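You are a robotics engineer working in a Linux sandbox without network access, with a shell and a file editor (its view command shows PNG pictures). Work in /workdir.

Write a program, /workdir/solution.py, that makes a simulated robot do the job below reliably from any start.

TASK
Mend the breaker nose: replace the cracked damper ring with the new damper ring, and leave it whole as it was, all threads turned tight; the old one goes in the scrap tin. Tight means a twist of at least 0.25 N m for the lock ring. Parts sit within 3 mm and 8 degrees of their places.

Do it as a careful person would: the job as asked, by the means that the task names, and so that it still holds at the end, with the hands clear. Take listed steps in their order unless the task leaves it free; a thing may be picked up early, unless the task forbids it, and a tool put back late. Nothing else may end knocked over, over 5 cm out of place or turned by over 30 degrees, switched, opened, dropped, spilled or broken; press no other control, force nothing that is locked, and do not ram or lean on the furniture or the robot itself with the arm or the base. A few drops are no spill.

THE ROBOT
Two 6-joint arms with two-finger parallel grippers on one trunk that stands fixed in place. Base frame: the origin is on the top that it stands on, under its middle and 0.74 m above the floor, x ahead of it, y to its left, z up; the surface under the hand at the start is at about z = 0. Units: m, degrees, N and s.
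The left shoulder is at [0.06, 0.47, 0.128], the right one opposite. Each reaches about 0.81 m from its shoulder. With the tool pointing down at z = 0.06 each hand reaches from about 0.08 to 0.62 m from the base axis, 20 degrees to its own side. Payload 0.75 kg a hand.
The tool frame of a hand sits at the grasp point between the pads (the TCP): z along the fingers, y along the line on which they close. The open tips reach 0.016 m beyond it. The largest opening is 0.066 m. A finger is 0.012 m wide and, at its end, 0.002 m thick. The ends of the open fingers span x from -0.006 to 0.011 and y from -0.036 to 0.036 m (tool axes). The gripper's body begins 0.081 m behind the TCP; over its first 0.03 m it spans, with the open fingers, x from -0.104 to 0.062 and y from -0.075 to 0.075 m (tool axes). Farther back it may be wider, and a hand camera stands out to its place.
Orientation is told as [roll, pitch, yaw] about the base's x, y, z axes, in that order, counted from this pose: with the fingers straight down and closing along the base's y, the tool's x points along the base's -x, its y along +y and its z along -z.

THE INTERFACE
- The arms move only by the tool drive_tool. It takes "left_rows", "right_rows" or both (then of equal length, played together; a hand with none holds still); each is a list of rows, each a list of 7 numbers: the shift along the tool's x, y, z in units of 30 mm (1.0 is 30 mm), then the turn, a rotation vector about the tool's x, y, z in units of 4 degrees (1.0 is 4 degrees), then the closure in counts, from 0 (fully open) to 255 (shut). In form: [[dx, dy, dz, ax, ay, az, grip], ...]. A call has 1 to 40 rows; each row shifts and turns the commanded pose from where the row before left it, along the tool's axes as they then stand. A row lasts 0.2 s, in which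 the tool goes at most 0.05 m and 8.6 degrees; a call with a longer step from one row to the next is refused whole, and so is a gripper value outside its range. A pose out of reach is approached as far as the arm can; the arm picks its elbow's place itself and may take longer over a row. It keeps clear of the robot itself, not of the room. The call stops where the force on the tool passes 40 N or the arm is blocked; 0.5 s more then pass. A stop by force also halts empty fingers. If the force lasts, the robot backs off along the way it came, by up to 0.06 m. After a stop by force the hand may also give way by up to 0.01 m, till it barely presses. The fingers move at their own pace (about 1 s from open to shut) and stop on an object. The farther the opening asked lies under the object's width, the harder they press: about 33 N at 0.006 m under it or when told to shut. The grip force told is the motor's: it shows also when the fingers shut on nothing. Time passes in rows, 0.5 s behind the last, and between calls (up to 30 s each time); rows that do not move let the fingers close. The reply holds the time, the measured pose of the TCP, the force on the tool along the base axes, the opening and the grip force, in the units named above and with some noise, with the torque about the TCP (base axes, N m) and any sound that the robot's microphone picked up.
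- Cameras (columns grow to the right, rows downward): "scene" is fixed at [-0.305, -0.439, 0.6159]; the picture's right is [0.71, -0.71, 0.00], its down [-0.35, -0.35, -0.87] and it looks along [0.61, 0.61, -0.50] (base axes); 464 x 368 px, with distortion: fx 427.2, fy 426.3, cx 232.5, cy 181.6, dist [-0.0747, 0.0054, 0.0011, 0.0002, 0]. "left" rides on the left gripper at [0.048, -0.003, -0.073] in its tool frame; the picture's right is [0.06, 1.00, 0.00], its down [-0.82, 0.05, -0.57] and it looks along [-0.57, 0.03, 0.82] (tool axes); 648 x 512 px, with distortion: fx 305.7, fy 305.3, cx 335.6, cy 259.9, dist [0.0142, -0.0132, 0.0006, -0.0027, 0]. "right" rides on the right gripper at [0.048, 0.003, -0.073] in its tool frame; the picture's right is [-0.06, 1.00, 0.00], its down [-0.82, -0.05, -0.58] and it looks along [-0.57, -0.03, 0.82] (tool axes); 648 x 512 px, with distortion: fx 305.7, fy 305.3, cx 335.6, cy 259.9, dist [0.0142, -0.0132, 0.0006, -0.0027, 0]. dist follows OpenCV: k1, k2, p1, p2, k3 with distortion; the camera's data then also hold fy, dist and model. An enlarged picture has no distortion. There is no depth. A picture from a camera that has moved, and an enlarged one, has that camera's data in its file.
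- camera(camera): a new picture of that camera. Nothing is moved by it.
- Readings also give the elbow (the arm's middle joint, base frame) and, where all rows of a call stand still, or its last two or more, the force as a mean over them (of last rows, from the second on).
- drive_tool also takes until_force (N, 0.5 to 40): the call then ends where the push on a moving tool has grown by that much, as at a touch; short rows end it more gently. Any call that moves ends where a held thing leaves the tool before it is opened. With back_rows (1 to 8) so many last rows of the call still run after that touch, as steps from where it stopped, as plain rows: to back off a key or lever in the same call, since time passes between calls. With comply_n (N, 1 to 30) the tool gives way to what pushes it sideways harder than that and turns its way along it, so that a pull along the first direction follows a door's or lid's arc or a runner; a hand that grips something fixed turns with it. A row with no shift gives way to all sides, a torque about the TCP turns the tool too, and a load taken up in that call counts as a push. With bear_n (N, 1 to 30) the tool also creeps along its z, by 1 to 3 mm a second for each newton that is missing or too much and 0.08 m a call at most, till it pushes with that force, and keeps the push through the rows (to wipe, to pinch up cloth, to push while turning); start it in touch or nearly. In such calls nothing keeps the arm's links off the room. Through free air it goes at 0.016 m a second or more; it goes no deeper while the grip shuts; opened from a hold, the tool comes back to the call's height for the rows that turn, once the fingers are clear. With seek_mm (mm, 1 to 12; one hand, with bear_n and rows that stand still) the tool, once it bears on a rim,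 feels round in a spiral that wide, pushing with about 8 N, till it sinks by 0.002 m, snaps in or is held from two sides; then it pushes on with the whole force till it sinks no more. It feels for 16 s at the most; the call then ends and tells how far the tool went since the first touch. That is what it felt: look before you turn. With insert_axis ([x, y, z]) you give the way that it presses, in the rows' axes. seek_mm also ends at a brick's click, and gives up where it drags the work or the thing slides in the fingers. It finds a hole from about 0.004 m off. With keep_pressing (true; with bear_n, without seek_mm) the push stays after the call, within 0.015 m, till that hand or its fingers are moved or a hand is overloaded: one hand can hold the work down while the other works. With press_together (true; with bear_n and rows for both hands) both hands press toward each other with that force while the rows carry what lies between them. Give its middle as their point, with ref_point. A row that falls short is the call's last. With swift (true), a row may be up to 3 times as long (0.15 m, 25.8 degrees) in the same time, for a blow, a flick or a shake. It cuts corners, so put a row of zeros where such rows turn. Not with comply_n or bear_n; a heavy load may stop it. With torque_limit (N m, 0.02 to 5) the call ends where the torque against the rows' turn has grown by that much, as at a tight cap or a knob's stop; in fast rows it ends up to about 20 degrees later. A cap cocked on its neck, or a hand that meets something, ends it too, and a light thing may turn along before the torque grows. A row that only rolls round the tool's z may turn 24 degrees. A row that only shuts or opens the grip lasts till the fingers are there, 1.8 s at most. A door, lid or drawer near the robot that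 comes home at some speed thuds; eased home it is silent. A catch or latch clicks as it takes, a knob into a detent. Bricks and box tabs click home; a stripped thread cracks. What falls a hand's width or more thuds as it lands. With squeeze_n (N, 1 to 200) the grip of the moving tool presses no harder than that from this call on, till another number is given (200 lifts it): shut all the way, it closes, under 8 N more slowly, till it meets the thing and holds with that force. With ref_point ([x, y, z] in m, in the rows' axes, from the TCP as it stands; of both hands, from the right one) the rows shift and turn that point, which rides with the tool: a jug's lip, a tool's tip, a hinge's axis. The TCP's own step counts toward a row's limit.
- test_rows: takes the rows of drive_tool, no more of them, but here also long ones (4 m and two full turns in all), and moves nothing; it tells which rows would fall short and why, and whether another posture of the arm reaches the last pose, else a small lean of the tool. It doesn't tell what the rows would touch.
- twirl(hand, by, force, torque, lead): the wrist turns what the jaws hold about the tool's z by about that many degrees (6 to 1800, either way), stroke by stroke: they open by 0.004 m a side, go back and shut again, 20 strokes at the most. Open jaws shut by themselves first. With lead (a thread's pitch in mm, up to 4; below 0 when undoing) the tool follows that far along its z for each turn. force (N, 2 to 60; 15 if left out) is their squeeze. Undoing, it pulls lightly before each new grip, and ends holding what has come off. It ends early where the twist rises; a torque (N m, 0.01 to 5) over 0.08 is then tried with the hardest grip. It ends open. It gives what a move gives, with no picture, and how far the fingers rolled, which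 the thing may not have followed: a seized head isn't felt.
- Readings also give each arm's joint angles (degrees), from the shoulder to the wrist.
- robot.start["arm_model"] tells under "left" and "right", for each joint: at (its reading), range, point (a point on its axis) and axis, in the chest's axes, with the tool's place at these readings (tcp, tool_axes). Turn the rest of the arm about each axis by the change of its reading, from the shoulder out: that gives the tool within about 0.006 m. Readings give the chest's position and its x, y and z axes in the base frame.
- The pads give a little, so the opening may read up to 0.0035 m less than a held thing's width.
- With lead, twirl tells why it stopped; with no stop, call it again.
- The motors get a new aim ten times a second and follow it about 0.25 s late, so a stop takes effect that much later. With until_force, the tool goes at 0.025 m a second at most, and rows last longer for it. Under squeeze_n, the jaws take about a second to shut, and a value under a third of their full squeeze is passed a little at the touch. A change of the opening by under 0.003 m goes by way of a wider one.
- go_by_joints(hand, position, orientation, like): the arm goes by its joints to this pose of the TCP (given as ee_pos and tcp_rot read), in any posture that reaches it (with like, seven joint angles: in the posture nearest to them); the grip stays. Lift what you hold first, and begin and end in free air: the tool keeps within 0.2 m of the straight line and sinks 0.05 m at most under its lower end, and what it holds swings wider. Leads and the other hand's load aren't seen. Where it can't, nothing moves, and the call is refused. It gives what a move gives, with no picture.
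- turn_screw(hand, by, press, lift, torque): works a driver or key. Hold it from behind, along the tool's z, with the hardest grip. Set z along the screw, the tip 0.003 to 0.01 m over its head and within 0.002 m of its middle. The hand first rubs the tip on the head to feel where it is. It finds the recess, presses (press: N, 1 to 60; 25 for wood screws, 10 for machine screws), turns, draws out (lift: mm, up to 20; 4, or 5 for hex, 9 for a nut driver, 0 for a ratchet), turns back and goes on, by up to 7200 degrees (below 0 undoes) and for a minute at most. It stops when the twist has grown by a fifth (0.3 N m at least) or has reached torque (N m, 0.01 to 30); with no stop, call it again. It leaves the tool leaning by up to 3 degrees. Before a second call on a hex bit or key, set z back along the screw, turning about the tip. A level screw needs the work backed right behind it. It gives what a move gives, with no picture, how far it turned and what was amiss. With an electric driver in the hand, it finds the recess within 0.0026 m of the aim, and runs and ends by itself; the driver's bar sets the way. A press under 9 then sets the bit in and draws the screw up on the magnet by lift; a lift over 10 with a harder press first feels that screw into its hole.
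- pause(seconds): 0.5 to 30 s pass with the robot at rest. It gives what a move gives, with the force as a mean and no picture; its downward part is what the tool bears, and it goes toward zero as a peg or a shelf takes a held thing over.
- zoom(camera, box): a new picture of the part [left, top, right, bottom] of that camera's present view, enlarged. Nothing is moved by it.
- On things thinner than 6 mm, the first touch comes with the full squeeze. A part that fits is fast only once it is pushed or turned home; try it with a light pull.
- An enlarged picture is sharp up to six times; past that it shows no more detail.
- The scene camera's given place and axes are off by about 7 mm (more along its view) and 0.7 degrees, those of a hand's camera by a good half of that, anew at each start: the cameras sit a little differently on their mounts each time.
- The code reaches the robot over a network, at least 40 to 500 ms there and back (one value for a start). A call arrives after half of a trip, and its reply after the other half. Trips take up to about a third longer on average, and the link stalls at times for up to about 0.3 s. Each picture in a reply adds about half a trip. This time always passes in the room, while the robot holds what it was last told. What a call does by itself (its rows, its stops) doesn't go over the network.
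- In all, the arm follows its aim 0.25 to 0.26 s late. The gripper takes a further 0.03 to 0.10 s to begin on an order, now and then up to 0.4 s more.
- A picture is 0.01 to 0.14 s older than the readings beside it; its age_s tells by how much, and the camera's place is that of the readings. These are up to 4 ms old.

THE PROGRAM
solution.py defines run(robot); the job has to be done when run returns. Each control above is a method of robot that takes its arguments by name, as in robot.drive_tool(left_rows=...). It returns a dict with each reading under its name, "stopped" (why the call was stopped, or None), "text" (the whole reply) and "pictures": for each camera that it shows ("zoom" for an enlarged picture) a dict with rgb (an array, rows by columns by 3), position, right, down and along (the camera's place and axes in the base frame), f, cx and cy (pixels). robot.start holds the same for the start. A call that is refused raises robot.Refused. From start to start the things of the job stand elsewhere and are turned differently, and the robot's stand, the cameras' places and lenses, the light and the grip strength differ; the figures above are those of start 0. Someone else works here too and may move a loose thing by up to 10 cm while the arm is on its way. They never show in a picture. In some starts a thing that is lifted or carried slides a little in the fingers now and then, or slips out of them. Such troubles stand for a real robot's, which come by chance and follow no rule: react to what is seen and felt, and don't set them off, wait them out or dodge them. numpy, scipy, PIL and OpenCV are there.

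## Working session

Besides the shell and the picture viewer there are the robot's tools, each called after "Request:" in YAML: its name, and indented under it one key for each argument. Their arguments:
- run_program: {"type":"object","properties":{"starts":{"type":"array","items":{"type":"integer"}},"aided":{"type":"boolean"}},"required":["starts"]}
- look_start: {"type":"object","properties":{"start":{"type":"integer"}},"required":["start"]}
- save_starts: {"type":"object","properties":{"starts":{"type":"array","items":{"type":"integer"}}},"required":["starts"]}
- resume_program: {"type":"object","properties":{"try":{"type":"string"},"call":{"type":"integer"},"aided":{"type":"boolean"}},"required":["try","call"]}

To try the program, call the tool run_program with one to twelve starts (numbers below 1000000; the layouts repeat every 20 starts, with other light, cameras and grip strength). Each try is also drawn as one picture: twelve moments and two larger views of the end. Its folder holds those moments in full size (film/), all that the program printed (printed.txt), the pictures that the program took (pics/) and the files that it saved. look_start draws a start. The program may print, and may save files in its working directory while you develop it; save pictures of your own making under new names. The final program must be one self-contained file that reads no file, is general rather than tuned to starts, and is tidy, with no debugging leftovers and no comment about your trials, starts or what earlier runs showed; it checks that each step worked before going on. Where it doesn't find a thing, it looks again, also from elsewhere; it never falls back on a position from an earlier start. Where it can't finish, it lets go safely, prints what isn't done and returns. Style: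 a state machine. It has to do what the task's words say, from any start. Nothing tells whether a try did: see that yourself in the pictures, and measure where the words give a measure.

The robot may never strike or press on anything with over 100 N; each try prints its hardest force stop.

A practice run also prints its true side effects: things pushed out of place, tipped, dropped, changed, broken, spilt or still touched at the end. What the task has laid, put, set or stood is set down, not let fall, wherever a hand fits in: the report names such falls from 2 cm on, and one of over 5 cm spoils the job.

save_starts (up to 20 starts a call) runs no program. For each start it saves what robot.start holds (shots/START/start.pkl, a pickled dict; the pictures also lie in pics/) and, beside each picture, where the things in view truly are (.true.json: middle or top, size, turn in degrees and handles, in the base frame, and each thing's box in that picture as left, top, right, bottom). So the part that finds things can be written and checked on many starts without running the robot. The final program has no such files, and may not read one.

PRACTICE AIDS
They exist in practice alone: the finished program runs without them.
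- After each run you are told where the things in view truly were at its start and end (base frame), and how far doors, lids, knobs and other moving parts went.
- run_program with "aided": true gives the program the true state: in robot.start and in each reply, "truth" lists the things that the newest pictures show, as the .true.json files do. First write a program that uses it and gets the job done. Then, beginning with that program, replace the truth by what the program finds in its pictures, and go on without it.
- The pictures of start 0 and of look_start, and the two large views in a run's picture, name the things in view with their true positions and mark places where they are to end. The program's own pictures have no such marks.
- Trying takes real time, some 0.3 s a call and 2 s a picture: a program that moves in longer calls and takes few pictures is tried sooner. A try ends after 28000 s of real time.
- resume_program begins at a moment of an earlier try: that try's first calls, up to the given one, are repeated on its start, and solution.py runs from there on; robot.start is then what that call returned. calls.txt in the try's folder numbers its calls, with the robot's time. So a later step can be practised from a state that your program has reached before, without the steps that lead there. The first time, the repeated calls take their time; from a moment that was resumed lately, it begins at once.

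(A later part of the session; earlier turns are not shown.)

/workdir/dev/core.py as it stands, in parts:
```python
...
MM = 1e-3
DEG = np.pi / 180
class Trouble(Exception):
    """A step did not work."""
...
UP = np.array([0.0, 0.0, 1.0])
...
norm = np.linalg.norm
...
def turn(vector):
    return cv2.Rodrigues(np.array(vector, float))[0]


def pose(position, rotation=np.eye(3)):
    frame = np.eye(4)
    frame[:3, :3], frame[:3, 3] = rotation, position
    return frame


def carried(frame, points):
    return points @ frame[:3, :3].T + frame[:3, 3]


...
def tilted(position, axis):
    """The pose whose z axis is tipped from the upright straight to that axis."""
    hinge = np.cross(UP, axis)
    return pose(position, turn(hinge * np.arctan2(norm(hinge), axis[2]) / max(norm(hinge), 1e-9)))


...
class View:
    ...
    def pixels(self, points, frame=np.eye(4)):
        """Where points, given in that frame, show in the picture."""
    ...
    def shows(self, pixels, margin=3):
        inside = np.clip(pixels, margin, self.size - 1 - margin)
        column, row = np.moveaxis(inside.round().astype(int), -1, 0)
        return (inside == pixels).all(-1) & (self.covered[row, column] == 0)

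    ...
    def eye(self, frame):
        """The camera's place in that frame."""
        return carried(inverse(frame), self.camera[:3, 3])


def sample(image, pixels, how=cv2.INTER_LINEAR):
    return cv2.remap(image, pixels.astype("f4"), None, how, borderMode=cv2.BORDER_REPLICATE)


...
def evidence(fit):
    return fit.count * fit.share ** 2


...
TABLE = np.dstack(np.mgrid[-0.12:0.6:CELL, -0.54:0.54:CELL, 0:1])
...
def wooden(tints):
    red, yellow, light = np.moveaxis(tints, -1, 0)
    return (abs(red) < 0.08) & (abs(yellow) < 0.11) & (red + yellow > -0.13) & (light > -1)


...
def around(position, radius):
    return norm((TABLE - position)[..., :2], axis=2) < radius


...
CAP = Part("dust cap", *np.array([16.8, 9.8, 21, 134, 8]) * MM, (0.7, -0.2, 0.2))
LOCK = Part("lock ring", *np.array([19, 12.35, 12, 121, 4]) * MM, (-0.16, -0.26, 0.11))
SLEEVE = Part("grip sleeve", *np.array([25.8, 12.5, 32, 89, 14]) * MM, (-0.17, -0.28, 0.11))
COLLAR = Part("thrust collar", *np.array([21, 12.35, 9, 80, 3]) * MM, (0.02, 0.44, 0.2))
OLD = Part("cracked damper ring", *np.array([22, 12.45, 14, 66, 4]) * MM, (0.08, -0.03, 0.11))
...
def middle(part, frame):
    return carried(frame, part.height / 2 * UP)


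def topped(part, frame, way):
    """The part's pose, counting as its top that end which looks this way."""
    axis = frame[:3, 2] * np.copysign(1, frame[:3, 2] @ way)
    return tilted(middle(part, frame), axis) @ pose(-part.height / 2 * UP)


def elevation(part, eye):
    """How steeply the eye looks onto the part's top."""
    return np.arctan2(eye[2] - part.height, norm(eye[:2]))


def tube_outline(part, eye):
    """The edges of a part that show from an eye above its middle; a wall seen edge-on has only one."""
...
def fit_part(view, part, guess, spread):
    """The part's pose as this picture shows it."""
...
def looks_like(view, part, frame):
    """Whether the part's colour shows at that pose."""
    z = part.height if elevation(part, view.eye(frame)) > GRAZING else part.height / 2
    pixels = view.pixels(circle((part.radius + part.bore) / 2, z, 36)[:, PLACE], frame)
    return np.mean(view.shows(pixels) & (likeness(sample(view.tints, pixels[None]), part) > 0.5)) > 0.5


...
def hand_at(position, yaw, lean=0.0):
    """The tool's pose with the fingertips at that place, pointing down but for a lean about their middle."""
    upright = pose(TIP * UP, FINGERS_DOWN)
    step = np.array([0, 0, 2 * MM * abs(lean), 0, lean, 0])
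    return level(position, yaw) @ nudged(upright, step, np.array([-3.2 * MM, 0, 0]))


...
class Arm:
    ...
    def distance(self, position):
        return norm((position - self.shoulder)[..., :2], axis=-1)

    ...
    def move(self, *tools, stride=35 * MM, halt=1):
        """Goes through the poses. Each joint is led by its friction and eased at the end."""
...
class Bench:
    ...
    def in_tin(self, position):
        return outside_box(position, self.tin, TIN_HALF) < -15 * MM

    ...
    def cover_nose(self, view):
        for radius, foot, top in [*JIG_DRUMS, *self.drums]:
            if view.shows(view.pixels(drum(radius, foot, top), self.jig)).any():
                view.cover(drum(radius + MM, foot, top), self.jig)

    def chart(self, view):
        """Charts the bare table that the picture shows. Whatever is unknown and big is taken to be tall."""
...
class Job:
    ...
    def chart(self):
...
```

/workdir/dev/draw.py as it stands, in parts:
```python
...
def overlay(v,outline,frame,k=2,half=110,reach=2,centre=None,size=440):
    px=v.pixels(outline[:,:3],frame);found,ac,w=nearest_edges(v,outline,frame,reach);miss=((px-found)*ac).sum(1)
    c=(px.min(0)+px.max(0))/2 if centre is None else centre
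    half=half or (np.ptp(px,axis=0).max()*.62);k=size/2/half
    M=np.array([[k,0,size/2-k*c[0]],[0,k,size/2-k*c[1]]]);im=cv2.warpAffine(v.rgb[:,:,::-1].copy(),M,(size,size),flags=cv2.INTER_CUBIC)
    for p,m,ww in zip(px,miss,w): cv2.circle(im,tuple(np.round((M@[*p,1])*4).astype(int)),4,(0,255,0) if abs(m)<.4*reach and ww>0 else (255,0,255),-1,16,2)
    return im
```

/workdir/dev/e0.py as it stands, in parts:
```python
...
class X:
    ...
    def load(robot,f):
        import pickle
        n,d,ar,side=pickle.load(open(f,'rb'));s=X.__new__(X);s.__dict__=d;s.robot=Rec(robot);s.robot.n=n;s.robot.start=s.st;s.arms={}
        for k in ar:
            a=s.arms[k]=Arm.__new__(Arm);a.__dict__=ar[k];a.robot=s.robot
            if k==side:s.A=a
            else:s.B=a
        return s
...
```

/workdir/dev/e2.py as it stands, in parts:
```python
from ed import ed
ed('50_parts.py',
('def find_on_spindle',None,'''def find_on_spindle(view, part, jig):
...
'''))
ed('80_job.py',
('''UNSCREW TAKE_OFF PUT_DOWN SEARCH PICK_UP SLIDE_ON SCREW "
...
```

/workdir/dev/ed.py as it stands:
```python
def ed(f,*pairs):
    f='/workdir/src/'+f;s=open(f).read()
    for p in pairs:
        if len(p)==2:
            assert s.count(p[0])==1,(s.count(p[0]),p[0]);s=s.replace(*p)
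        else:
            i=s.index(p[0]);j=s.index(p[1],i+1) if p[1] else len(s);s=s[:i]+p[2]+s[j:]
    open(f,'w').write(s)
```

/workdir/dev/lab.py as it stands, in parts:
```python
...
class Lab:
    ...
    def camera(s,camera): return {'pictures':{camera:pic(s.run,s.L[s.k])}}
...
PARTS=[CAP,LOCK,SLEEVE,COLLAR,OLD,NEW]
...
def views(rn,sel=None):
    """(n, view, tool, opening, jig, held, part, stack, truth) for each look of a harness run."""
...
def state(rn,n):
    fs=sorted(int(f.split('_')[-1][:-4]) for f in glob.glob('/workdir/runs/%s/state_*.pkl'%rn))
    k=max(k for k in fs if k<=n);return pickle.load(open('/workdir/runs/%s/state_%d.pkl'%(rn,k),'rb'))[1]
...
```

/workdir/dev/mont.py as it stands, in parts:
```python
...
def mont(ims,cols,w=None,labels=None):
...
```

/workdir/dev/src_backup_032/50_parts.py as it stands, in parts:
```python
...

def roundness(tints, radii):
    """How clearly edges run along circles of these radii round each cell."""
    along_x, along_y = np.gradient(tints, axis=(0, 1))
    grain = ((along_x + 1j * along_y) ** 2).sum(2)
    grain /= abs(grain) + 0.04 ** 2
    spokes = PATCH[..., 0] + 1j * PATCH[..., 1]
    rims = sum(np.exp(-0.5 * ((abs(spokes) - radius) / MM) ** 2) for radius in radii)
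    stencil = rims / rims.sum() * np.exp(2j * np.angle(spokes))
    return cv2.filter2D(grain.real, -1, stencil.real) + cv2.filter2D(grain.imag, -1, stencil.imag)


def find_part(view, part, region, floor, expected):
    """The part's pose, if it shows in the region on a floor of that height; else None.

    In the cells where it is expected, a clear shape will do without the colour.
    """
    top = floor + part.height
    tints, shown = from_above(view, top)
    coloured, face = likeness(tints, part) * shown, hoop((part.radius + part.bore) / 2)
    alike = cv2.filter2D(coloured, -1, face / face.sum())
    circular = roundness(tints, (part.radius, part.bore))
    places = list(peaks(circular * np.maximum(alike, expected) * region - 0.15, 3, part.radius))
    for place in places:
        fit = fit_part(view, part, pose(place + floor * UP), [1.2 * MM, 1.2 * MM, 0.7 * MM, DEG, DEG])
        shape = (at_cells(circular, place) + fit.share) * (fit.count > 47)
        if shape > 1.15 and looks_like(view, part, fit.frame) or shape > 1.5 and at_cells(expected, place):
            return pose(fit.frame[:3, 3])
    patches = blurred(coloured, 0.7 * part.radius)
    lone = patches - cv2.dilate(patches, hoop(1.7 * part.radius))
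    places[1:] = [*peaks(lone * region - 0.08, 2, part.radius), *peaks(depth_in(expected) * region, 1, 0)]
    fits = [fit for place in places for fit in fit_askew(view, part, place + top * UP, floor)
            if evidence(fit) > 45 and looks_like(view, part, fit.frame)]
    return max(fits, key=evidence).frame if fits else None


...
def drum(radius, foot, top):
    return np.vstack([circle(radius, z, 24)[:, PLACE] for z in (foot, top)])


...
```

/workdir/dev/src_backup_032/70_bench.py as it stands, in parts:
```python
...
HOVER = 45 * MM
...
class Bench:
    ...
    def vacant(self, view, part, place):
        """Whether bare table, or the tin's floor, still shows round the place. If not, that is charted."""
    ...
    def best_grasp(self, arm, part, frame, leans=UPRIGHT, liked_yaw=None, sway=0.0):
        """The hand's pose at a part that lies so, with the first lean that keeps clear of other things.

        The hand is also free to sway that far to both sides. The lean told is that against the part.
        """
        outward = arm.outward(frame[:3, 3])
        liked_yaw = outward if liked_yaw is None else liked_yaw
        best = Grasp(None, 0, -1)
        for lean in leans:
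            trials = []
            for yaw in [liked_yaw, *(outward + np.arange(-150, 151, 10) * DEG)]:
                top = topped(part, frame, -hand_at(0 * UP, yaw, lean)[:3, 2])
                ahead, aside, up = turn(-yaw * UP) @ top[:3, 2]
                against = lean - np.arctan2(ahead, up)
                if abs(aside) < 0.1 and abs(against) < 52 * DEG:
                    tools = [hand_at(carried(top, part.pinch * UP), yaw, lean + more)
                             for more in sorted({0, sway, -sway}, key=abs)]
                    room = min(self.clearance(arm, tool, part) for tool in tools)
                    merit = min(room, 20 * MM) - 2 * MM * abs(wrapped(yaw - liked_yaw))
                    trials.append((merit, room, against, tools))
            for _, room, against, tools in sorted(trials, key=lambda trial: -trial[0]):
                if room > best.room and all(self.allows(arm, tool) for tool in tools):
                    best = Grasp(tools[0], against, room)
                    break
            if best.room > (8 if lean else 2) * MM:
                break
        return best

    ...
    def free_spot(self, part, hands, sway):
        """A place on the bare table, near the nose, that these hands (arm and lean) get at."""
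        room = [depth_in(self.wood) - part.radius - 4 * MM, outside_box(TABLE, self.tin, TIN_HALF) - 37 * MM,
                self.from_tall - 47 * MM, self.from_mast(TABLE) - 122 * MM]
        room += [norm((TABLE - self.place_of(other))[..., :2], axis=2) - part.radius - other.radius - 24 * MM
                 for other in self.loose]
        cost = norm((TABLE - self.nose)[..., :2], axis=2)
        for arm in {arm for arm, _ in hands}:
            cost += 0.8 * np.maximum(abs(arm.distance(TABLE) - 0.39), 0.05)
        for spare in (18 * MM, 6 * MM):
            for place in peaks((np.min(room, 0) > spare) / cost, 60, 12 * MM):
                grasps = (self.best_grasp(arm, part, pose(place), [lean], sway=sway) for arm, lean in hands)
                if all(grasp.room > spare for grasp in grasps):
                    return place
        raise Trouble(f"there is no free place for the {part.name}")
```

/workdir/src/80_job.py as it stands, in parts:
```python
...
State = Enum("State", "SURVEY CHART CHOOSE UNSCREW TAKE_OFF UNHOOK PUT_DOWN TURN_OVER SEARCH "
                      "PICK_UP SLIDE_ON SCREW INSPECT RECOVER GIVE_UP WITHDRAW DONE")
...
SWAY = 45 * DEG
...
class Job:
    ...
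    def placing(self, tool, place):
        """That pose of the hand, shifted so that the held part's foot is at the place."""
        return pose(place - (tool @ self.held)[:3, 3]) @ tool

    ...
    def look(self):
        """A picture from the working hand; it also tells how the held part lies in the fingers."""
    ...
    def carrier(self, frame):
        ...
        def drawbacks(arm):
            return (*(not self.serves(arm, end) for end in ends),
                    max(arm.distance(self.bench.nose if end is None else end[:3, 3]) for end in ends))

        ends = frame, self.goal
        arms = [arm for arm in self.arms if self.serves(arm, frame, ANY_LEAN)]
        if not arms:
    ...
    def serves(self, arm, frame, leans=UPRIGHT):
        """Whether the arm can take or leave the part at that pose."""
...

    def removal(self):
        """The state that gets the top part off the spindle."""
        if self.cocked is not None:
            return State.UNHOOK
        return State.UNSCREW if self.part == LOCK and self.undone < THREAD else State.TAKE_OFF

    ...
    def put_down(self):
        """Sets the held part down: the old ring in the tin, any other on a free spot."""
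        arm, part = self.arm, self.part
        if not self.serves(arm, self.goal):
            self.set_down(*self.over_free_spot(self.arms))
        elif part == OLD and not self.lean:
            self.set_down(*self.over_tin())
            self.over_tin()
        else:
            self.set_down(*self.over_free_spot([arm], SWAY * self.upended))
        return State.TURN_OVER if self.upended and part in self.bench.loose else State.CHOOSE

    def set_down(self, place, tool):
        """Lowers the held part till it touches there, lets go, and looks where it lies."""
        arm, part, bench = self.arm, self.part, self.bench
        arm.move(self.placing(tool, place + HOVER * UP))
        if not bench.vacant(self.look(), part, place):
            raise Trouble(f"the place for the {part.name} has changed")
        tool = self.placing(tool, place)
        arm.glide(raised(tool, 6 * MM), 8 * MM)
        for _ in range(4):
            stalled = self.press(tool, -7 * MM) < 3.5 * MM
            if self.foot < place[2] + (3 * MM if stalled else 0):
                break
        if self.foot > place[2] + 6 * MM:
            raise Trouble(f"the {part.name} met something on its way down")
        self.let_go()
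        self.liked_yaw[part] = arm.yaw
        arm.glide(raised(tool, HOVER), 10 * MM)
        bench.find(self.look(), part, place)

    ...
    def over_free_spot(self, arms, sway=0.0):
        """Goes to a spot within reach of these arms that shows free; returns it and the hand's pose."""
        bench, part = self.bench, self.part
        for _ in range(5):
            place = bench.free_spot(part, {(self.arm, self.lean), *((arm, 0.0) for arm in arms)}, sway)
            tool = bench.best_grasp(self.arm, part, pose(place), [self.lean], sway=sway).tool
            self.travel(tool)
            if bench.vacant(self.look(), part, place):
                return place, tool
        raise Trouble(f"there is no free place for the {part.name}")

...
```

View /workdir/dev/m1.png

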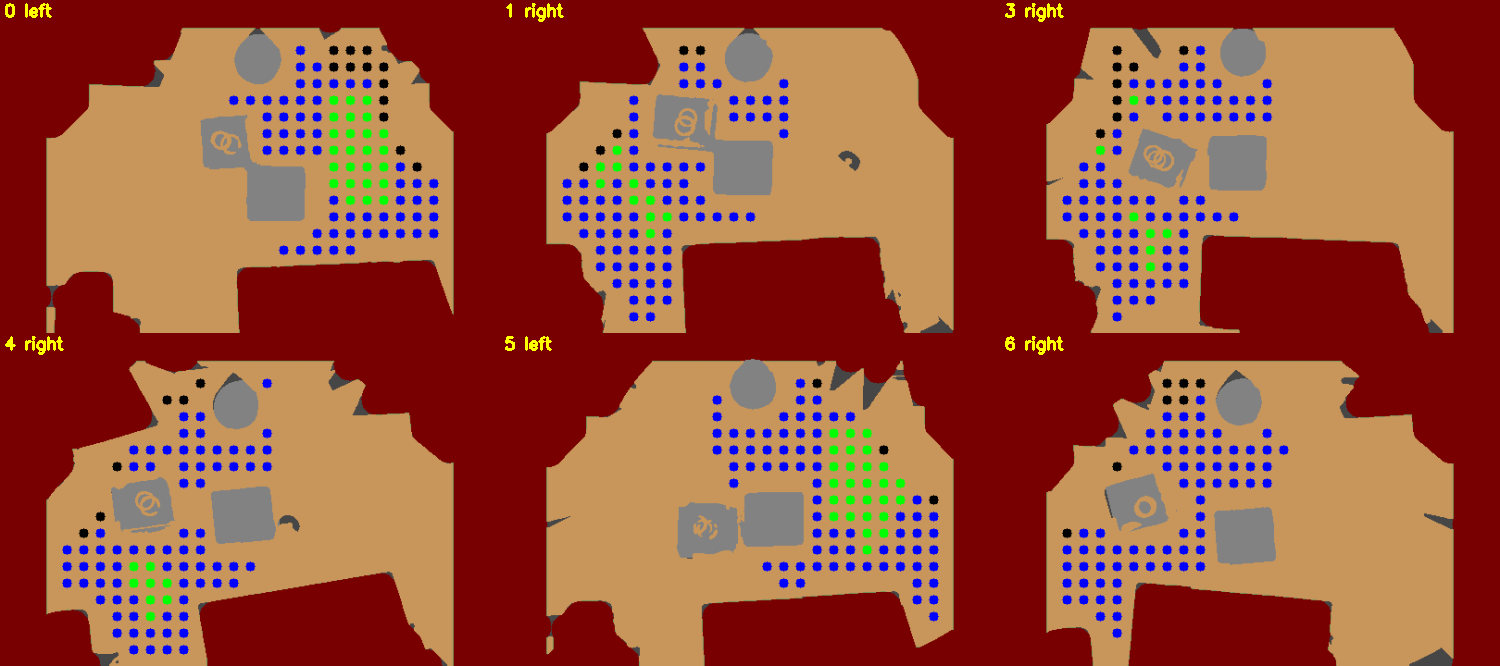

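```bash
cd /workdir/dev; python3 - <<'E'
from ed import ed
ed('80_job.py',("""            return (*(not self.serves(arm, end) for end in ends),
                    max(arm.distance(self.bench.nose if end is None else end[:3, 3]) for end in ends))

        ends = frame, self.goal
""","""            return not self.serves(arm, frame), not self.delivers(arm), max(map(arm.distance, ends))

        ends = [self.bench.nose if end is None else end[:3, 3] for end in (frame, self.goal)]
"""),("""    def removal(self):
""","""    def delivers(self, arm):
        \"\"\"Whether the arm can bring the part on. There is room to turn it over away from the tin.\"\"\"
        if self.upended:
            return arm is max(self.arms, key=lambda other: other.distance(self.bench.tin[:3, 3]))
        return self.serves(arm, self.goal)

    def removal(self):
"""),("        if not self.serves(arm, self.goal):\n","        if not self.delivers(arm):\n"),
("""        else:
            self.set_down(*self.over_free_spot([arm], SWAY * self.upended))
        return State.TURN_OVER if self.upended and part in self.bench.loose else State.CHOOSE
""","""        else:
            self.set_down(*self.over_free_spot([arm], SWAY * self.upended))
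            if self.upended and part in self.bench.loose:
                return State.TURN_OVER
        return State.CHOOSE
"""))
ed('70_bench.py',("/ cost, 60, 12 * MM):","/ cost, 60, (30 if sway else 12) * MM):"))
E
cd ..; python3 dev/build.py dev/j.py dev/x_flip.py; cd dev; cat > t40.py <<'E'
from lab import *
for k,rn,j in pickle.load(open('lockstates.pkl','rb')):
    b=j.bench;t=time.time();out=[]
    for hands,sw in [({(j.arms[0],0.)},SWAY),({(a,0.) for a in j.arms},0)]:
        try: out.append((b.free_spot(LOCK,hands,sw)-b.nose)/MM)
        except Trouble as e: out.append('none')
    print(k,*out,'%.0fs'%(time.time()-t))
E
python3 t40.py
```

```text
0 [  2.2 155.4   0. ] [-185.8   63.4    0. ] 9s
1 [  0.9 159.9   0. ] [-97.1  61.9   0. ] 3s
3 [-45.2 128.4   0. ] [-95.2  60.4   0. ] 2s
4 [-30.5 132.2   0. ] [-102.5   54.2    0. ] 1s
5 [  2.  158.7   0. ] [-110.   -33.3    0. ] 3s
6 [-52.4 125.6   0. ] [-100.4   23.6    0. ] 2s
7 none [-42.8 101.5   0. ] 30s
8 [-12.4 133.4   0. ] [-96.4  43.4   0. ] 2s
9 [  4.2 155.6   0. ] [-99.8  49.6   0. ] 2s
10 [-80.2 115.9   0. ] [-108.2   -0.1    0. ] 1s
14 [-43.5 176.5   0. ] [ -47.5 -105.5    0. ] 4s
15 [-74.7 141.1   0. ] [-100.7   55.1    0. ] 2s
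16 [-28.2 159.5   0. ] [-98.2 -46.5   0. ] 2s
19 [-74.1 142.5   0. ] [-98.1  46.5   0. ] 2s
```

Request:
run_program:
  starts: [156,161,163,166]
  aided: true

```text
start 156: the program ran to its end; ended at 2515 s after 897 calls; force stops 0; side effects: none; picture: runs/034_start156/film.png
truly, at the start (base frame, m): new damper ring middle [0.295, 0.205, 0.007], turned -72.0 degrees; grip sleeve middle [0.285, 0.04, 0.105], turned -90.0 degrees; lock ring middle [0.285, 0.04, 0.127], turned -90.0 degrees; dust cap middle [0.285, 0.04, 0.145], turned -90.0 degrees; cracked damper ring middle [0.285, 0.04, 0.073], turned -90.0 degrees; scrap tin top [0.233, -0.143, 0.004], turned -64.0 degrees; breaker leaflet middle [0.491, 0.0, 0.133], turned -87.0 degrees; scrap tin middle [0.233, -0.143, 0.018], turned -64.0 degrees
truly, at the end (base frame, m): new damper ring middle [0.285, 0.04, 0.073], turned -46.0 degrees; thrust collar middle [0.232, 0.321, 0.021], turned -10.0 degrees; grip sleeve middle [0.345, 0.281, 0.026], turned 146.0 degrees; lock ring middle [0.165, 0.191, 0.019], turned -49.0 degrees; dust cap middle [0.077, 0.206, 0.011], turned 171.0 degrees; cracked damper ring middle [0.232, -0.143, 0.011], turned 5.0 degrees; scrap tin top [0.234, -0.143, 0.004], turned -64.0 degrees; demolition breaker middle [0.539, -0.374, 0.04], turned -90.0 degrees; scrap tin middle [0.234, -0.143, 0.018], turned -64.0 degrees; breaker leaflet middle [0.491, 0.0, 0.133], turned -87.0 degrees
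calls 897 t 2514 real 2400 ['40 MODE side', '409 collar Trouble: the thrust collar was not seen', '440 collar Trouble: no hand gets at the thrust collar', '521 collar Trouble: the thrust collar was not seen', '616 collar Trouble: no hand gets at the thrust collar']

start 161: the program ran to its end; ended at 1330 s after 547 calls; force stops 0; side effects: none; picture: runs/034_start161/film.png
truly, at the start (base frame, m): new damper ring middle [0.219, 0.215, 0.007], turned -90.0 degrees; thrust collar middle [0.235, -0.01, 0.084], turned -90.0 degrees; grip sleeve middle [0.235, -0.01, 0.105], turned -90.0 degrees; lock ring middle [0.235, -0.01, 0.127], turned -90.0 degrees; dust cap middle [0.235, -0.01, 0.145], turned -90.0 degrees; cracked damper ring middle [0.235, -0.01, 0.073], turned -90.0 degrees; scrap tin top [0.142, -0.137, 0.004], turned -94.0 degrees; breaker leaflet middle [0.487, 0.076, 0.133], turned -87.0 degrees; scrap tin middle [0.142, -0.137, 0.018], turned -94.0 degrees
truly, at the end (base frame, m): new damper ring middle [0.235, -0.01, 0.073], turned 74.0 degrees; thrust collar middle [0.235, -0.01, 0.084], turned 142.0 degrees; grip sleeve middle [0.235, -0.01, 0.105], turned -175.0 degrees; lock ring middle [0.235, -0.01, 0.127], turned -134.0 degrees; dust cap middle [0.235, -0.01, 0.145], turned 133.0 degrees; cracked damper ring middle [0.141, -0.136, 0.011], turned -163.0 degrees; scrap tin top [0.142, -0.137, 0.004], turned -94.0 degrees; demolition breaker middle [0.489, -0.424, 0.04], turned -90.0 degrees; breaker leaflet middle [0.487, 0.076, 0.133], turned -87.0 degrees; scrap tin middle [0.142, -0.137, 0.018], turned -94.0 degrees
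calls 547 t 1330 real 1025 ['37 MODE flip', "365 lock Trouble: the lock ring's thread has not taken"]

start 163: the program ran to its end; ended at 3470 s after 892 calls; force stops 0; side effects: none; picture: runs/034_start163/film.png
truly, at the start (base frame, m): new damper ring middle [0.32, 0.099, 0.007], turned 147.0 degrees; grip sleeve middle [0.235, -0.01, 0.105], turned -90.0 degrees; lock ring middle [0.235, -0.01, 0.127], turned -90.0 degrees; dust cap middle [0.235, -0.01, 0.145], turned -90.0 degrees; cracked damper ring middle [0.235, -0.01, 0.073], turned -90.0 degrees; scrap tin top [0.227, -0.168, 0.004], turned -110.0 degrees; breaker leaflet middle [0.493, 0.121, 0.133], turned -92.0 degrees; scrap tin middle [0.227, -0.168, 0.018], turned -110.0 degrees; demolition breaker middle [0.489, -0.424, 0.04], turned -90.0 degrees
truly, at the end (base frame, m): new damper ring middle [0.235, -0.01, 0.073], turned 142.0 degrees; thrust collar middle [0.235, -0.01, 0.085], turned -162.0 degrees; grip sleeve middle [0.235, -0.01, 0.105], turned -118.0 degrees; lock ring middle [0.182, 0.13, 0.019], turned -81.0 degrees; dust cap middle [0.138, -0.05, 0.011], turned -179.0 degrees; cracked damper ring middle [0.223, -0.169, 0.011], turned -177.0 degrees; scrap tin top [0.228, -0.168, 0.004], turned -110.0 degrees; demolition breaker middle [0.489, -0.424, 0.04], turned -90.0 degrees; breaker leaflet middle [0.493, 0.121, 0.133], turned -92.0 degrees; scrap tin middle [0.228, -0.168, 0.018], turned -110.0 degrees
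calls 892 t 3470 real 4496 ['37 MODE side', '146 lock Trouble: the lock ring was not seen', '190 lock Trouble: the lock ring was not seen', '314 collar e held thing left the tool; the commanded pose is now the measured one', '383 collar e held thing left the tool; the commanded pose is now the measured one', '437 sleeve e held thing left the tool; the commanded pose is now the measured one', '652 lock Trouble: no hand gets at the lock ring']

start 166: the program ran to its end; ended at 1882 s after 559 calls; force stops 0; side effects: none; picture: runs/034_start166/film.png
truly, at the start (base frame, m): new damper ring middle [0.211, 0.12, 0.007], turned -54.0 degrees; grip sleeve middle [0.285, -0.01, 0.105], turned -90.0 degrees; lock ring middle [0.285, -0.01, 0.127], turned -90.0 degrees; dust cap middle [0.285, -0.01, 0.145], turned -90.0 degrees; cracked damper ring middle [0.285, -0.01, 0.073], turned -90.0 degrees; scrap tin top [0.198, -0.217, 0.004], turned -79.0 degrees; breaker leaflet middle [0.498, -0.059, 0.133], turned -100.0 degrees; scrap tin middle [0.198, -0.217, 0.018], turned -79.0 degrees; demolition breaker middle [0.539, -0.424, 0.04], turned -90.0 degrees
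truly, at the end (base frame, m): new damper ring middle [0.285, -0.01, 0.073], turned -41.0 degrees; thrust collar middle [0.285, -0.01, 0.085], turned -90.0 degrees; grip sleeve middle [0.285, -0.01, 0.105], turned -90.0 degrees; lock ring middle [0.257, 0.579, 0.019], turned 38.0 degrees; dust cap middle [0.181, -0.01, 0.011], turned -108.0 degrees; cracked damper ring middle [0.196, -0.219, 0.011], turned -142.0 degrees; scrap tin top [0.198, -0.217, 0.004], turned -79.0 degrees; demolition breaker middle [0.539, -0.424, 0.04], turned -90.0 degrees; scrap tin middle [0.198, -0.217, 0.018], turned -79.0 degrees; breaker leaflet middle [0.498, -0.059, 0.133], turned -100.0 degrees
calls 559 t 1882 real 2147 ['39 MODE flip', '89 heard: thud', '89 lock e held thing left the tool; the commanded pose is now the measured one', '251 lock Trouble: no hand gets at the lock ring', '262 lock Trouble: no hand gets at the lock ring', '303 lock Trouble: the lock ring was not seen', '392 lock Trouble: the lock ring was not seen']
```

```bash
cd /workdir/dev; python3 - <<'E'
from ed import ed
ed('70_bench.py',("""                if abs(aside) < 0.1 and abs(against) < 52 * DEG:
                    tools = [hand_at(carried(top, part.pinch * UP), yaw, lean + more)
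                             for more in sorted({0, sway, -sway}, key=abs)]
""","""                if abs(aside) < 0.1:
                    tips = carried(top, part.pinch * UP) - 5 * MM * ahead ** 2 * UP
                    tools = [hand_at(tips, yaw, lean + more) for more in sorted({0, sway, -sway}, key=abs)]
"""))
ed('80_job.py',("""        arm.move(self.placing(tool, place + HOVER * UP))
        if not bench.vacant(self.look(), part, place):
            raise Trouble(f"the place for the {part.name} has changed")
        tool = self.placing(tool, place)
""","""        arm.move(self.placing(tool, place + HOVER * UP))
        if not bench.vacant(self.look(), part, place):
            raise Trouble(f"the place for the {part.name} has changed")
        place = place + part.radius * np.sin(max(abs(self.lean) - SWAY, 0)) * UP
        tool = self.placing(tool, place)
"""),('''"""Lowers the held part till it touches there, lets go, and looks where it lies."""''',
'''"""Lowers the held part till its foot or rim touches there, lets go, and looks where it lies."""'''),
("""        bench, part = self.bench, self.part
        for _ in range(5):
            place = bench.free_spot(part, {(self.arm, self.lean), *((arm, 0.0) for arm in arms)}, sway)
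            tool = bench.best_grasp(self.arm, part, pose(place), [self.lean], sway=sway).tool
""","""        bench, part, lean = self.bench, self.part, np.clip(self.lean, -SWAY, SWAY)
        for _ in range(5):
            place = bench.free_spot(part, {(self.arm, lean), *((arm, 0.0) for arm in arms)}, sway)
            tool = bench.best_grasp(self.arm, part, pose(place), [lean], sway=sway).tool
"""))
E
cd ..; python3 dev/build.py dev/j.py; for s in 156 163; do grep "^== \|Trouble\|find .*\[" runs/034_start$s/log.txt | grep -v '^!!' | awk '/^== /{n=$2} n>330 && n<660' | cut -c1-90 | head -50; echo; done
```

```text
== 339 CHOOSE collar t 885 real 761
== 339 PICK_UP collar t 885 real 764
== 342 SEARCH collar t 898 real 779
   find collar [-52.  303.5   4.5] 
== 364 CHOOSE collar t 962 real 829
== 367 PICK_UP collar t 972 real 835
== 371 SEARCH collar t 985 real 856
Trouble: the thrust collar was not seen
== 409 RECOVER collar t 1089 real 943
== 416 SEARCH collar t 1105 real 954
   find collar [-57.  289.7  12.2] tilt 7 to 57
== 426 CHOOSE collar t 1129 real 980
== 426 PICK_UP collar t 1129 real 981
   find collar [-55.4 281.2  21.4] tilt 88 to -100
== 429 CHOOSE collar t 1142 real 996
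== 429 PICK_UP collar t 1142 real 996
== 432 SEARCH collar t 1159 real 1011
   find collar [-57.7 281.4  21.2] tilt 90 to -101
== 440 CHOOSE collar t 1182 real 1030
Trouble: no hand gets at the thrust collar
== 440 RECOVER collar t 1182 real 1031
== 444 SEARCH collar t 1193 real 1040
   find collar [-57.7 279.8  22.4] tilt 90 to -101
== 452 CHOOSE collar t 1210 real 1055
== 452 PICK_UP collar t 1210 real 1055
== 455 SEARCH collar t 1221 real 1069
   find collar [-53.6 285.2  19.4] tilt 91 to -100
== 477 CHOOSE collar t 1285 real 1115
== 480 PICK_UP collar t 1296 real 1119
== 483 SEARCH collar t 1304 real 1126
Trouble: the thrust collar was not seen
== 521 RECOVER collar t 1404 real 1204
== 528 SEARCH collar t 1421 real 1214
   find collar [-55.5 296.1   5.5] 
== 537 CHOOSE collar t 1443 real 1232
== 537 PICK_UP collar t 1443 real 1234
== 541 SEARCH collar t 1455 real 1252
   find collar [-56.9 281.9  22.4] tilt 90 to -101
== 549 CHOOSE collar t 1482 real 1273
== 549 PICK_UP collar t 1482 real 1273
== 552 SEARCH collar t 1493 real 1284
   find collar [-56.3 282.8  20.5] tilt 89 to -101
== 560 CHOOSE collar t 1514 real 1301
== 560 PICK_UP collar t 1514 real 1301
== 563 SEARCH collar t 1526 real 1318
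Trouble: the thrust collar was not seen
== 601 RECOVER collar t 1630 real 1431
== 608 SEARCH collar t 1646 real 1445
   find collar [-57.4 281.1  22.2] tilt 90 to -101
== 616 CHOOSE collar t 1662 real 1463

== 333 PUT_DOWN old t 1056 real 1092
   find old [ -10.6 -159.7   11.2] 
== 345 CHOOSE old t 1080 real 1115
== 348 PICK_UP new t 1090 real 1119
   find new [ 86.8 106.7   6.3] 
   find new [ 87.8 106.3   6.9] 
== 360 SLIDE_ON new t 1108 real 1130
== 372 INSPECT new t 1133 real 1147
== 374 CHOOSE new t 1134 real 1149
== 374 PICK_UP collar t 1134 real 1151
   find collar [-168.5  188.5    3.9] 
   find collar [-166.6  188.7    5.2] 
== 382 SLIDE_ON collar t 1150 real 1161
Trouble: the left arm was stopped: stopped in row 8 (left hand): the held thing left the t
== 383 RECOVER collar t 1153 real 1162
== 390 SEARCH collar t 1168 real 1171
   find collar [-171.9  177.8    5.1] 
== 401 CHOOSE collar t 1189 real 1189
== 404 PICK_UP collar t 1198 real 1195
   find collar [-170.5  179.8    4.1] 
   find collar [-169.9  179.2    3.8] 
== 412 SLIDE_ON collar t 1211 real 1203
== 426 INSPECT collar t 1238 real 1222
== 428 CHOOSE collar t 1240 real 1224
== 428 PICK_UP sleeve t 1240 real 1224
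   find sleeve [-133.5  115.4   15.3] 
   find sleeve [-131.5  116.5   15.6] 
Trouble: the left arm was stopped: stopped in row 8 (left hand): the held thing left the t
== 437 RECOVER sleeve t 1257 real 1235
== 444 SEARCH sleeve t 1276 real 1246
   find sleeve [-130.   111.7   15.8] 
== 445 CHOOSE sleeve t 1276 real 1248
== 448 PICK_UP sleeve t 1287 real 1253
   find sleeve [-129.8  113.9   15.6] 
   find sleeve [-128.4  113.3   15.4] 
== 460 SLIDE_ON sleeve t 1307 real 1265
== 470 INSPECT sleeve t 1328 real 1281
== 472 CHOOSE sleeve t 1330 real 1284
== 472 PICK_UP lock t 1330 real 1284
== 475 SEARCH lock t 1337 real 1301
Trouble: the lock ring was not seen
== 513 RECOVER lock t 1558 real 1615
== 517 SEARCH lock t 1569 real 1622
Trouble: the lock ring was not seen
== 554 RECOVER lock t 1763 real 1872
== 561 SEARCH lock t 1777 real 1887
   find lock [-52.4 139.4  19.5] tilt 93 to -173
== 590 CHOOSE lock t 1939 real 2143
== 590 PICK_UP lock t 1939 real 2144
== 593 SEARCH lock t 1950 real 2163
```

```bash
cd /workdir/dev; cat > t41.py <<'E'
from lab import *
import core
D=[]
for rn,P,lo,hi,brg in [('034_start163',LOCK,472,660,-171),('034_start156',COLLAR,339,620,-100),('034_start156',LOCK,339,430,-139),('034_start156',SLEEVE,339,430,56)]:
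    j=state(rn,lo);b=j.bench;nose=np.array([.235,-.01,0] if '163' in rn else [.285,.04,0]);seen=[]
    for n,v,tool,op,jig,held,part,stack,T in views(rn,range(lo,hi)):
        c=np.array(T[P.name]['centre'])-nose+b.nose
        f=tilted(c,turn(brg*DEG*UP)[:,0])@pose(-P.height/2*UP);f=topped(P,f,v.camera[:3,3]-c)
        if not v.shows(v.pixels(c),15) or any(norm(v.camera[:3,3]-s)<.02 for s in seen): continue
        seen.append(v.camera[:3,3]);b.cover_nose(v);D.append((rn[-3:],n,P,v,f,b.from_tall>0))
pickle.dump(D,open('side.pkl','wb'))
ims=[];lb=[]
for rn,n,P,v,f,reg in D:
    fit=fit_part(v,P,f,[2*MM]*3+[4*DEG]*2);e=v.eye(f)
    print(rn,n,P.name[:6],'d %.0f el %.0f share %.2f n %d ev %.0f'%(norm(e)/MM,elevation(P,e)/DEG,fit.share,fit.count,evidence(fit)),looks_like(v,P,fit.frame))
    p=v.pixels(middle(P,f)).round().astype(int);r=int(1.7*P.radius*305/norm(e));im=cv2.getRectSubPix(v.rgb[...,::-1].copy(),(2*r,2*r),(float(p[0]),float(p[1])))
    ims.append(cv2.resize(im,(130,130),interpolation=cv2.INTER_CUBIC));lb.append(n)
cv2.imwrite('m1.png',mont(ims,11,130,lb))
E
python3 t41.py
```

```text
163 475 lock r d 150 el 7 share 0.77 n 58 ev 35 True
163 477 lock r d 270 el 4 share 0.71 n 36 ev 18 True
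163 479 lock r d 381 el 0 share 0.92 n 48 ev 41 True
163 481 lock r d 388 el 11 share 0.70 n 54 ev 27 False
163 483 lock r d 384 el 11 share 0.77 n 59 ev 35 True
163 485 lock r d 347 el 0 share 0.98 n 50 ev 48 True
163 487 lock r d 309 el 11 share 0.76 n 58 ev 34 False
163 497 lock r d 504 el 8 share 0.67 n 51 ev 23 True
163 501 lock r d 521 el 0 share 0.90 n 46 ev 37 True
163 503 lock r d 461 el 16 share 0.75 n 58 ev 33 False
163 517 lock r d 281 el 2 share 0.68 n 51 ev 24 True
163 593 lock r d 153 el 9 share 0.72 n 54 ev 28 True
163 595 lock r d 273 el 5 share 0.87 n 66 ev 50 True
163 656 lock r d 306 el 7 share 0.76 n 58 ev 34 True
156 339 thrust d 424 el 40 share 0.71 n 75 ev 38 False
156 342 thrust d 125 el 12 share 0.96 n 67 ev 61 True
156 344 thrust d 264 el 15 share 0.73 n 83 ev 44 True
156 350 thrust d 421 el 26 share 0.76 n 73 ev 42 True
156 364 thrust d 661 el 55 share 0.83 n 68 ev 47 True
156 369 thrust d 270 el 1 share 0.94 n 44 ev 39 True
156 371 thrust d 121 el 9 share 0.70 n 50 ev 25 True
156 429 thrust d 127 el 14 share 0.72 n 51 ev 26 True
156 434 thrust d 250 el 5 share 0.76 n 55 ev 32 True
156 455 thrust d 141 el 9 share 0.81 n 57 ev 38 True
156 483 thrust d 123 el 49 share 0.87 n 101 ev 77 False
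156 541 thrust d 123 el 1 share 0.75 n 33 ev 19 True
156 552 thrust d 122 el 49 share 0.90 n 108 ev 87 False
156 339 lock r d 352 el 12 share 0.93 n 71 ev 62 False
156 344 lock r d 284 el 28 share 0.82 n 102 ev 69 False
156 346 lock r d 352 el 0 share 0.82 n 42 ev 28 True
156 350 lock r d 369 el 12 share 0.89 n 68 ev 54 False
156 354 lock r d 314 el 5 share 0.76 n 39 ev 23 True
156 364 lock r d 557 el 28 share 0.64 n 76 ev 31 False
156 339 grip s d 432 el 40 share 0.79 n 81 ev 50 True
156 344 grip s d 243 el 11 share 0.79 n 81 ev 51 True
156 346 grip s d 405 el 23 share 0.82 n 118 ev 79 True
156 348 grip s d 371 el 13 share 0.88 n 89 ev 69 True
156 358 grip s d 370 el 38 share 0.80 n 77 ev 50 True
156 360 grip s d 349 el -2 share 0.71 n 54 ev 27 True
156 364 grip s d 656 el 52 share 0.75 n 76 ev 42 True
156 369 grip s d 239 el -2 share 0.74 n 51 ev 28 True
156 379 grip s d 457 el 33 share 0.81 n 54 ev 35 True
```

View /workdir/dev/m1.png

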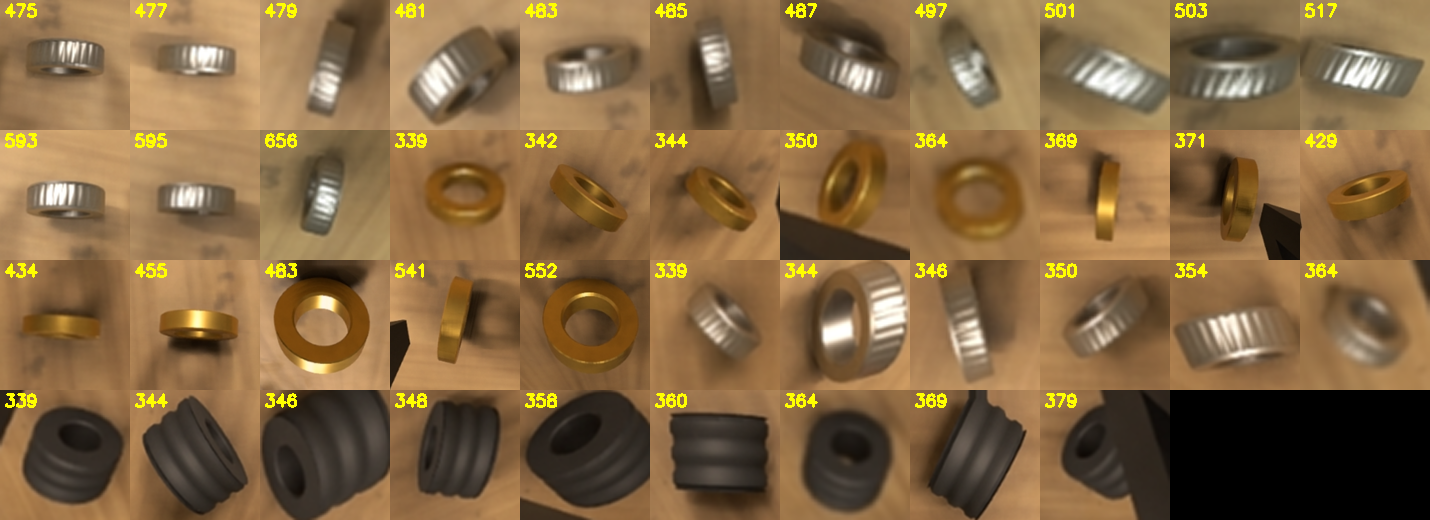

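```bash
cd /workdir/dev; cat t35.py; python3 - <<'E'
from ed import ed
ed('50_parts.py',("""            if evidence(fit) > 45 and looks_like(view, part, fit.frame)]
""","""            if looks_like(view, part, fit.frame)
            and (evidence(fit) > 45 or fit.share > 0.66 and stands_alone(view, part, fit.frame))]
"""),("""def roundness(tints, radii):
""","""def stands_alone(view, part, frame):
    \"\"\"Whether bare table shows all round the part at that pose.\"\"\"
    pixels = view.pixels(drum(part.radius + 4 * MM, -4 * MM, part.height + 4 * MM), frame)
    halo = cv2.convexHull(pixels.astype("f4"))
    return np.mean(view.shows(halo) & wooden(sample(view.tints, halo))) > 0.8


def roundness(tints, radii):
"""))
E
cd ..; python3 dev/build.py dev/j.py; cd dev; cat > t42.py <<'E'
from lab import *
D=pickle.load(open('side.pkl','rb'))
for rn,n,P,v,f,reg in D[int(sys.argv[1])::2]:
    c=middle(P,f);near=norm(v.eye(f))<.2;t=time.time()
    g=find_part(v,P,reg&around(c,.14) if near else reg,0.,around(c,7*MM)&near)
    print(rn,n,P.name[:6],'near'*int(near),'el %.0f'%(elevation(P,v.eye(f))/DEG),'%.0fs'%(time.time()-t),None if g is None else '%s tilt %.0f off %.0f'%((middle(P,g)-c)/MM,np.arccos(g[2,2])/DEG,np.arccos(abs(g[:3,2]@f[:3,2]))/DEG))
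E
(OMP_NUM_THREADS=1 python3 t42.py 0 > a0.txt & OMP_NUM_THREADS=1 python3 t42.py 1 > a1.txt; wait); sort -k3,3 -k1,2 a0.txt a1.txt
```

```text
from lab import *
import random
random.seed(int(sys.argv[1]))
runs=['020_start121','020_start123','020_start124','020_start127','020_start128','020_start129','020_start130','020_start72','020_start77','019_start76','019_start78','019_start79'][int(sys.argv[1])::2]
for rn in runs:
    V=list(views(rn));off=None;N=0
    for n,v,tool,op,jig,held,part,stack,T in random.sample([x for x in V if x[5] is None and x[0]>5],10):
        b=state(rn,max(n,33)).bench if n>39 else state(rn,45).bench
        if n<=39: b.stack=[OLD,COLLAR,SLEEVE,LOCK,CAP]
        else: b.stack=stack
        b.chart(v)
        for P in PARTS:
          for fl,w in[(0.,~b.in_tin(TABLE)),(TIN_FLOOR,b.in_tin(TABLE))]:
            FITS[:]=[];f=find_part(v,P,(b.from_tall>0)&w,fl,b.wood&False);N+=1
            if f is not None and FITS:
                F=max(FITS,key=lambda f:f.count*f.share**2);t=T.get(P.name)
                d=norm((middle(P,f)-b.nose+np.array(V[3][8]['dust cap']['centre'])-t['centre'])[:2])/MM if t else 999
                print(rn,n,P.name,'d%.0f t%.0f %.2f %d'%(d,np.arccos(f[2,2])/DEG,F.share,F.count),flush=True)
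                cv2.imwrite('fp/%s_%d_%s_%d.png'%(rn[-3:],n,P.name[:4],d),overlay(v,tube_outline(P,v.eye(f)),f,half=50,size=200))
    print(rn,'done',N,flush=True)
156 339 grip s  el 40 0s [-14.2 -13.5 -10. ] tilt 0 off 90
156 344 grip s  el 11 6s [-2.9  0.8  0.8] tilt 88 off 2
156 346 grip s  el 23 6s [-2.3  0.7  0.4] tilt 89 off 1
156 348 grip s  el 13 6s [-1.8  1.4 -0.4] tilt 88 off 2
156 358 grip s  el 38 5s [-3.4  1.8 -0.1] tilt 89 off 2
156 360 grip s  el -2 4s [-2.9  1.  -0.6] tilt 90 off 1
156 364 grip s  el 52 5s [-1.8 -2.6  4.7] tilt 91 off 1
156 369 grip s  el -2 6s None
156 379 grip s  el 33 5s None
156 339 lock r  el 12 5s None
156 344 lock r  el 28 6s None
156 346 lock r  el 0 5s None
156 350 lock r  el 12 5s None
156 354 lock r  el 5 5s None
156 364 lock r  el 28 5s None
163 475 lock r near el 7 8s [ 1.9  0.3 -1.7] tilt 90 off 3
163 477 lock r  el 4 6s [ 1.3 -0.6 -1.3] tilt 89 off 2
163 479 lock r  el 0 6s [ 3.  -0.9 -1.7] tilt 86 off 4
163 481 lock r  el 11 5s [ 3.1 -1.7 -2.4] tilt 92 off 4
163 483 lock r  el 11 4s [ 0.7  1.2 -1.4] tilt 90 off 1
163 485 lock r  el 0 4s [ 0.2 -0.6  0.3] tilt 87 off 4
163 487 lock r  el 11 7s None
163 497 lock r  el 8 6s [ 1.7  1.7 -2.1] tilt 74 off 19
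163 501 lock r  el 0 8s None
163 503 lock r  el 16 4s None
163 517 lock r  el 2 5s None
163 593 lock r near el 9 9s [ 3.1  1.  -1.1] tilt 91 off 5
163 595 lock r  el 5 6s [ 2.1  1.6 -0.1] tilt 88 off 3
163 656 lock r  el 7 5s [ 0.8  2.2 -1.6] tilt 87 off 3
156 339 thrust  el 40 4s [ -3.8  10.6 -10.5] tilt 6 off 85
156 342 thrust near el 12 6s None
156 344 thrust  el 15 2s [-4.5  0.3 -0.9] tilt 87 off 3
156 350 thrust  el 26 5s None
156 364 thrust  el 55 0s [  1.   22.5 -16.5] tilt 0 off 90
156 369 thrust  el 1 3s [-4.2 -0.5 -1.4] tilt 90 off 0
156 371 thrust near el 9 6s None
156 429 thrust near el 14 6s [-2.4  0.2  0.4] tilt 88 off 2
156 434 thrust  el 5 2s [-2.2 -1.4 -1.2] tilt 89 off 2
156 455 thrust near el 9 6s [-2.3  1.  -0.5] tilt 89 off 1
156 483 thrust near el 49 5s None
156 541 thrust near el 1 7s [-1.8 -0.   0.9] tilt 90 off 0
156 552 thrust near el 49 6s None
```

```bash
cd /workdir/dev; rm -f fp/*; cat > t43.py <<'E'
from lab import *
import random
random.seed(int(sys.argv[1]))
runs=['031_start%d'%s for s in(157,158,162,176,180,185,187,190,192,199)][int(sys.argv[1])::2]
t0=time.time()
for rn in runs:
    V=list(views(rn));N=0
    for n,v,tool,op,jig,held,part,stack,T in random.sample([x for x in V if x[5] is None and x[0]>5],5):
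        b=state(rn,max(n,45)).bench
        b.stack=[OLD,COLLAR,SLEEVE,LOCK,CAP] if n<=33 else stack
        b.chart(v)
        for P in PARTS:
            f=find_part(v,P,(b.from_tall>0)&~b.in_tin(TABLE),0.,b.wood&False);N+=1
            if f is not None:
                t=T.get(P.name)
                d=norm((middle(P,f)-b.nose+np.array(V[3][8]['dust cap']['centre'])-t['centre'])[:2])/MM if t else 999
                if d>12 or f[2,2]<.98:
                    print(rn,n,P.name,'d%.0f t%.0f'%(d,np.arccos(f[2,2])/DEG),flush=True)
                    cv2.imwrite('fp/%s_%d_%s_%d.png'%(rn[-3:],n,P.name[:4],d),overlay(v,tube_outline(P,v.eye(f)),f,half=50,size=200))
    print(rn,'done',N,'%.0f'%(time.time()-t0),flush=True)
E
(OMP_NUM_THREADS=1 timeout 560 python3 t43.py 0 > a0.txt 2>&1 & OMP_NUM_THREADS=1 timeout 560 python3 t43.py 1 > a1.txt 2>&1; wait); cat a0.txt a1.txt
```

```text
031_start157 done 30 64
031_start162 199 dust cap d12 t0
031_start162 155 dust cap d14 t0
031_start162 155 lock ring d12 t0
031_start162 94 dust cap d13 t0
031_start162 183 thrust collar d15 t0
031_start162 129 thrust collar d14 t0
031_start162 done 30 124
031_start180 done 30 188
031_start187 done 30 265
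031_start192 97 lock ring d12 t0
031_start192 done 30 338
031_start158 done 30 52
031_start176 done 30 113
031_start185 done 30 176
031_start190 done 30 228
031_start199 done 30 288
```

```bash
cd /workdir/dev; python3 - <<'E'
from ed import ed
ed('80_job.py',("        if self.foot > place[2] + 6 * MM:\n","        if self.foot > place[2] + (14 if self.lean else 6) * MM:\n"))
E
cd ..; python3 dev/build.py dev/j.py; echo /workdir/runs/034_start163/state_472.pkl > dev/resume.txt
```

```text
(no output)
```

Request:
resume_program:
  try: "034_start163"
  call: 472
  aided: true

```text
start 163: the program ran to its end; ended at 1983 s after 283 calls; force stops 0; side effects: none; picture: runs/035_start163/film.png
truly, at the start (base frame, m): new damper ring middle [0.32, 0.099, 0.007], turned 147.0 degrees; grip sleeve middle [0.235, -0.01, 0.105], turned -90.0 degrees; lock ring middle [0.235, -0.01, 0.127], turned -90.0 degrees; dust cap middle [0.235, -0.01, 0.145], turned -90.0 degrees; cracked damper ring middle [0.235, -0.01, 0.073], turned -90.0 degrees; scrap tin top [0.227, -0.168, 0.004], turned -110.0 degrees; breaker leaflet middle [0.493, 0.121, 0.133], turned -92.0 degrees; scrap tin middle [0.227, -0.168, 0.018], turned -110.0 degrees; demolition breaker middle [0.489, -0.424, 0.04], turned -90.0 degrees
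truly, at the end (base frame, m): new damper ring middle [0.235, -0.01, 0.073], turned 121.0 degrees; thrust collar middle [0.235, -0.01, 0.084], turned 171.0 degrees; grip sleeve middle [0.235, -0.01, 0.105], turned -179.0 degrees; lock ring middle [0.235, -0.01, 0.127], turned -39.0 degrees; dust cap middle [0.235, -0.01, 0.145], turned -90.0 degrees; cracked damper ring middle [0.223, -0.169, 0.011], turned -177.0 degrees; scrap tin top [0.228, -0.168, 0.004], turned -110.0 degrees; demolition breaker middle [0.489, -0.424, 0.04], turned -90.0 degrees; breaker leaflet middle [0.493, 0.121, 0.133], turned -92.0 degrees; scrap tin middle [0.228, -0.168, 0.018], turned -110.0 degrees
calls 755 t 1983 real 593 ["593 lock Trouble: the lock ring's thread has not taken"]
```

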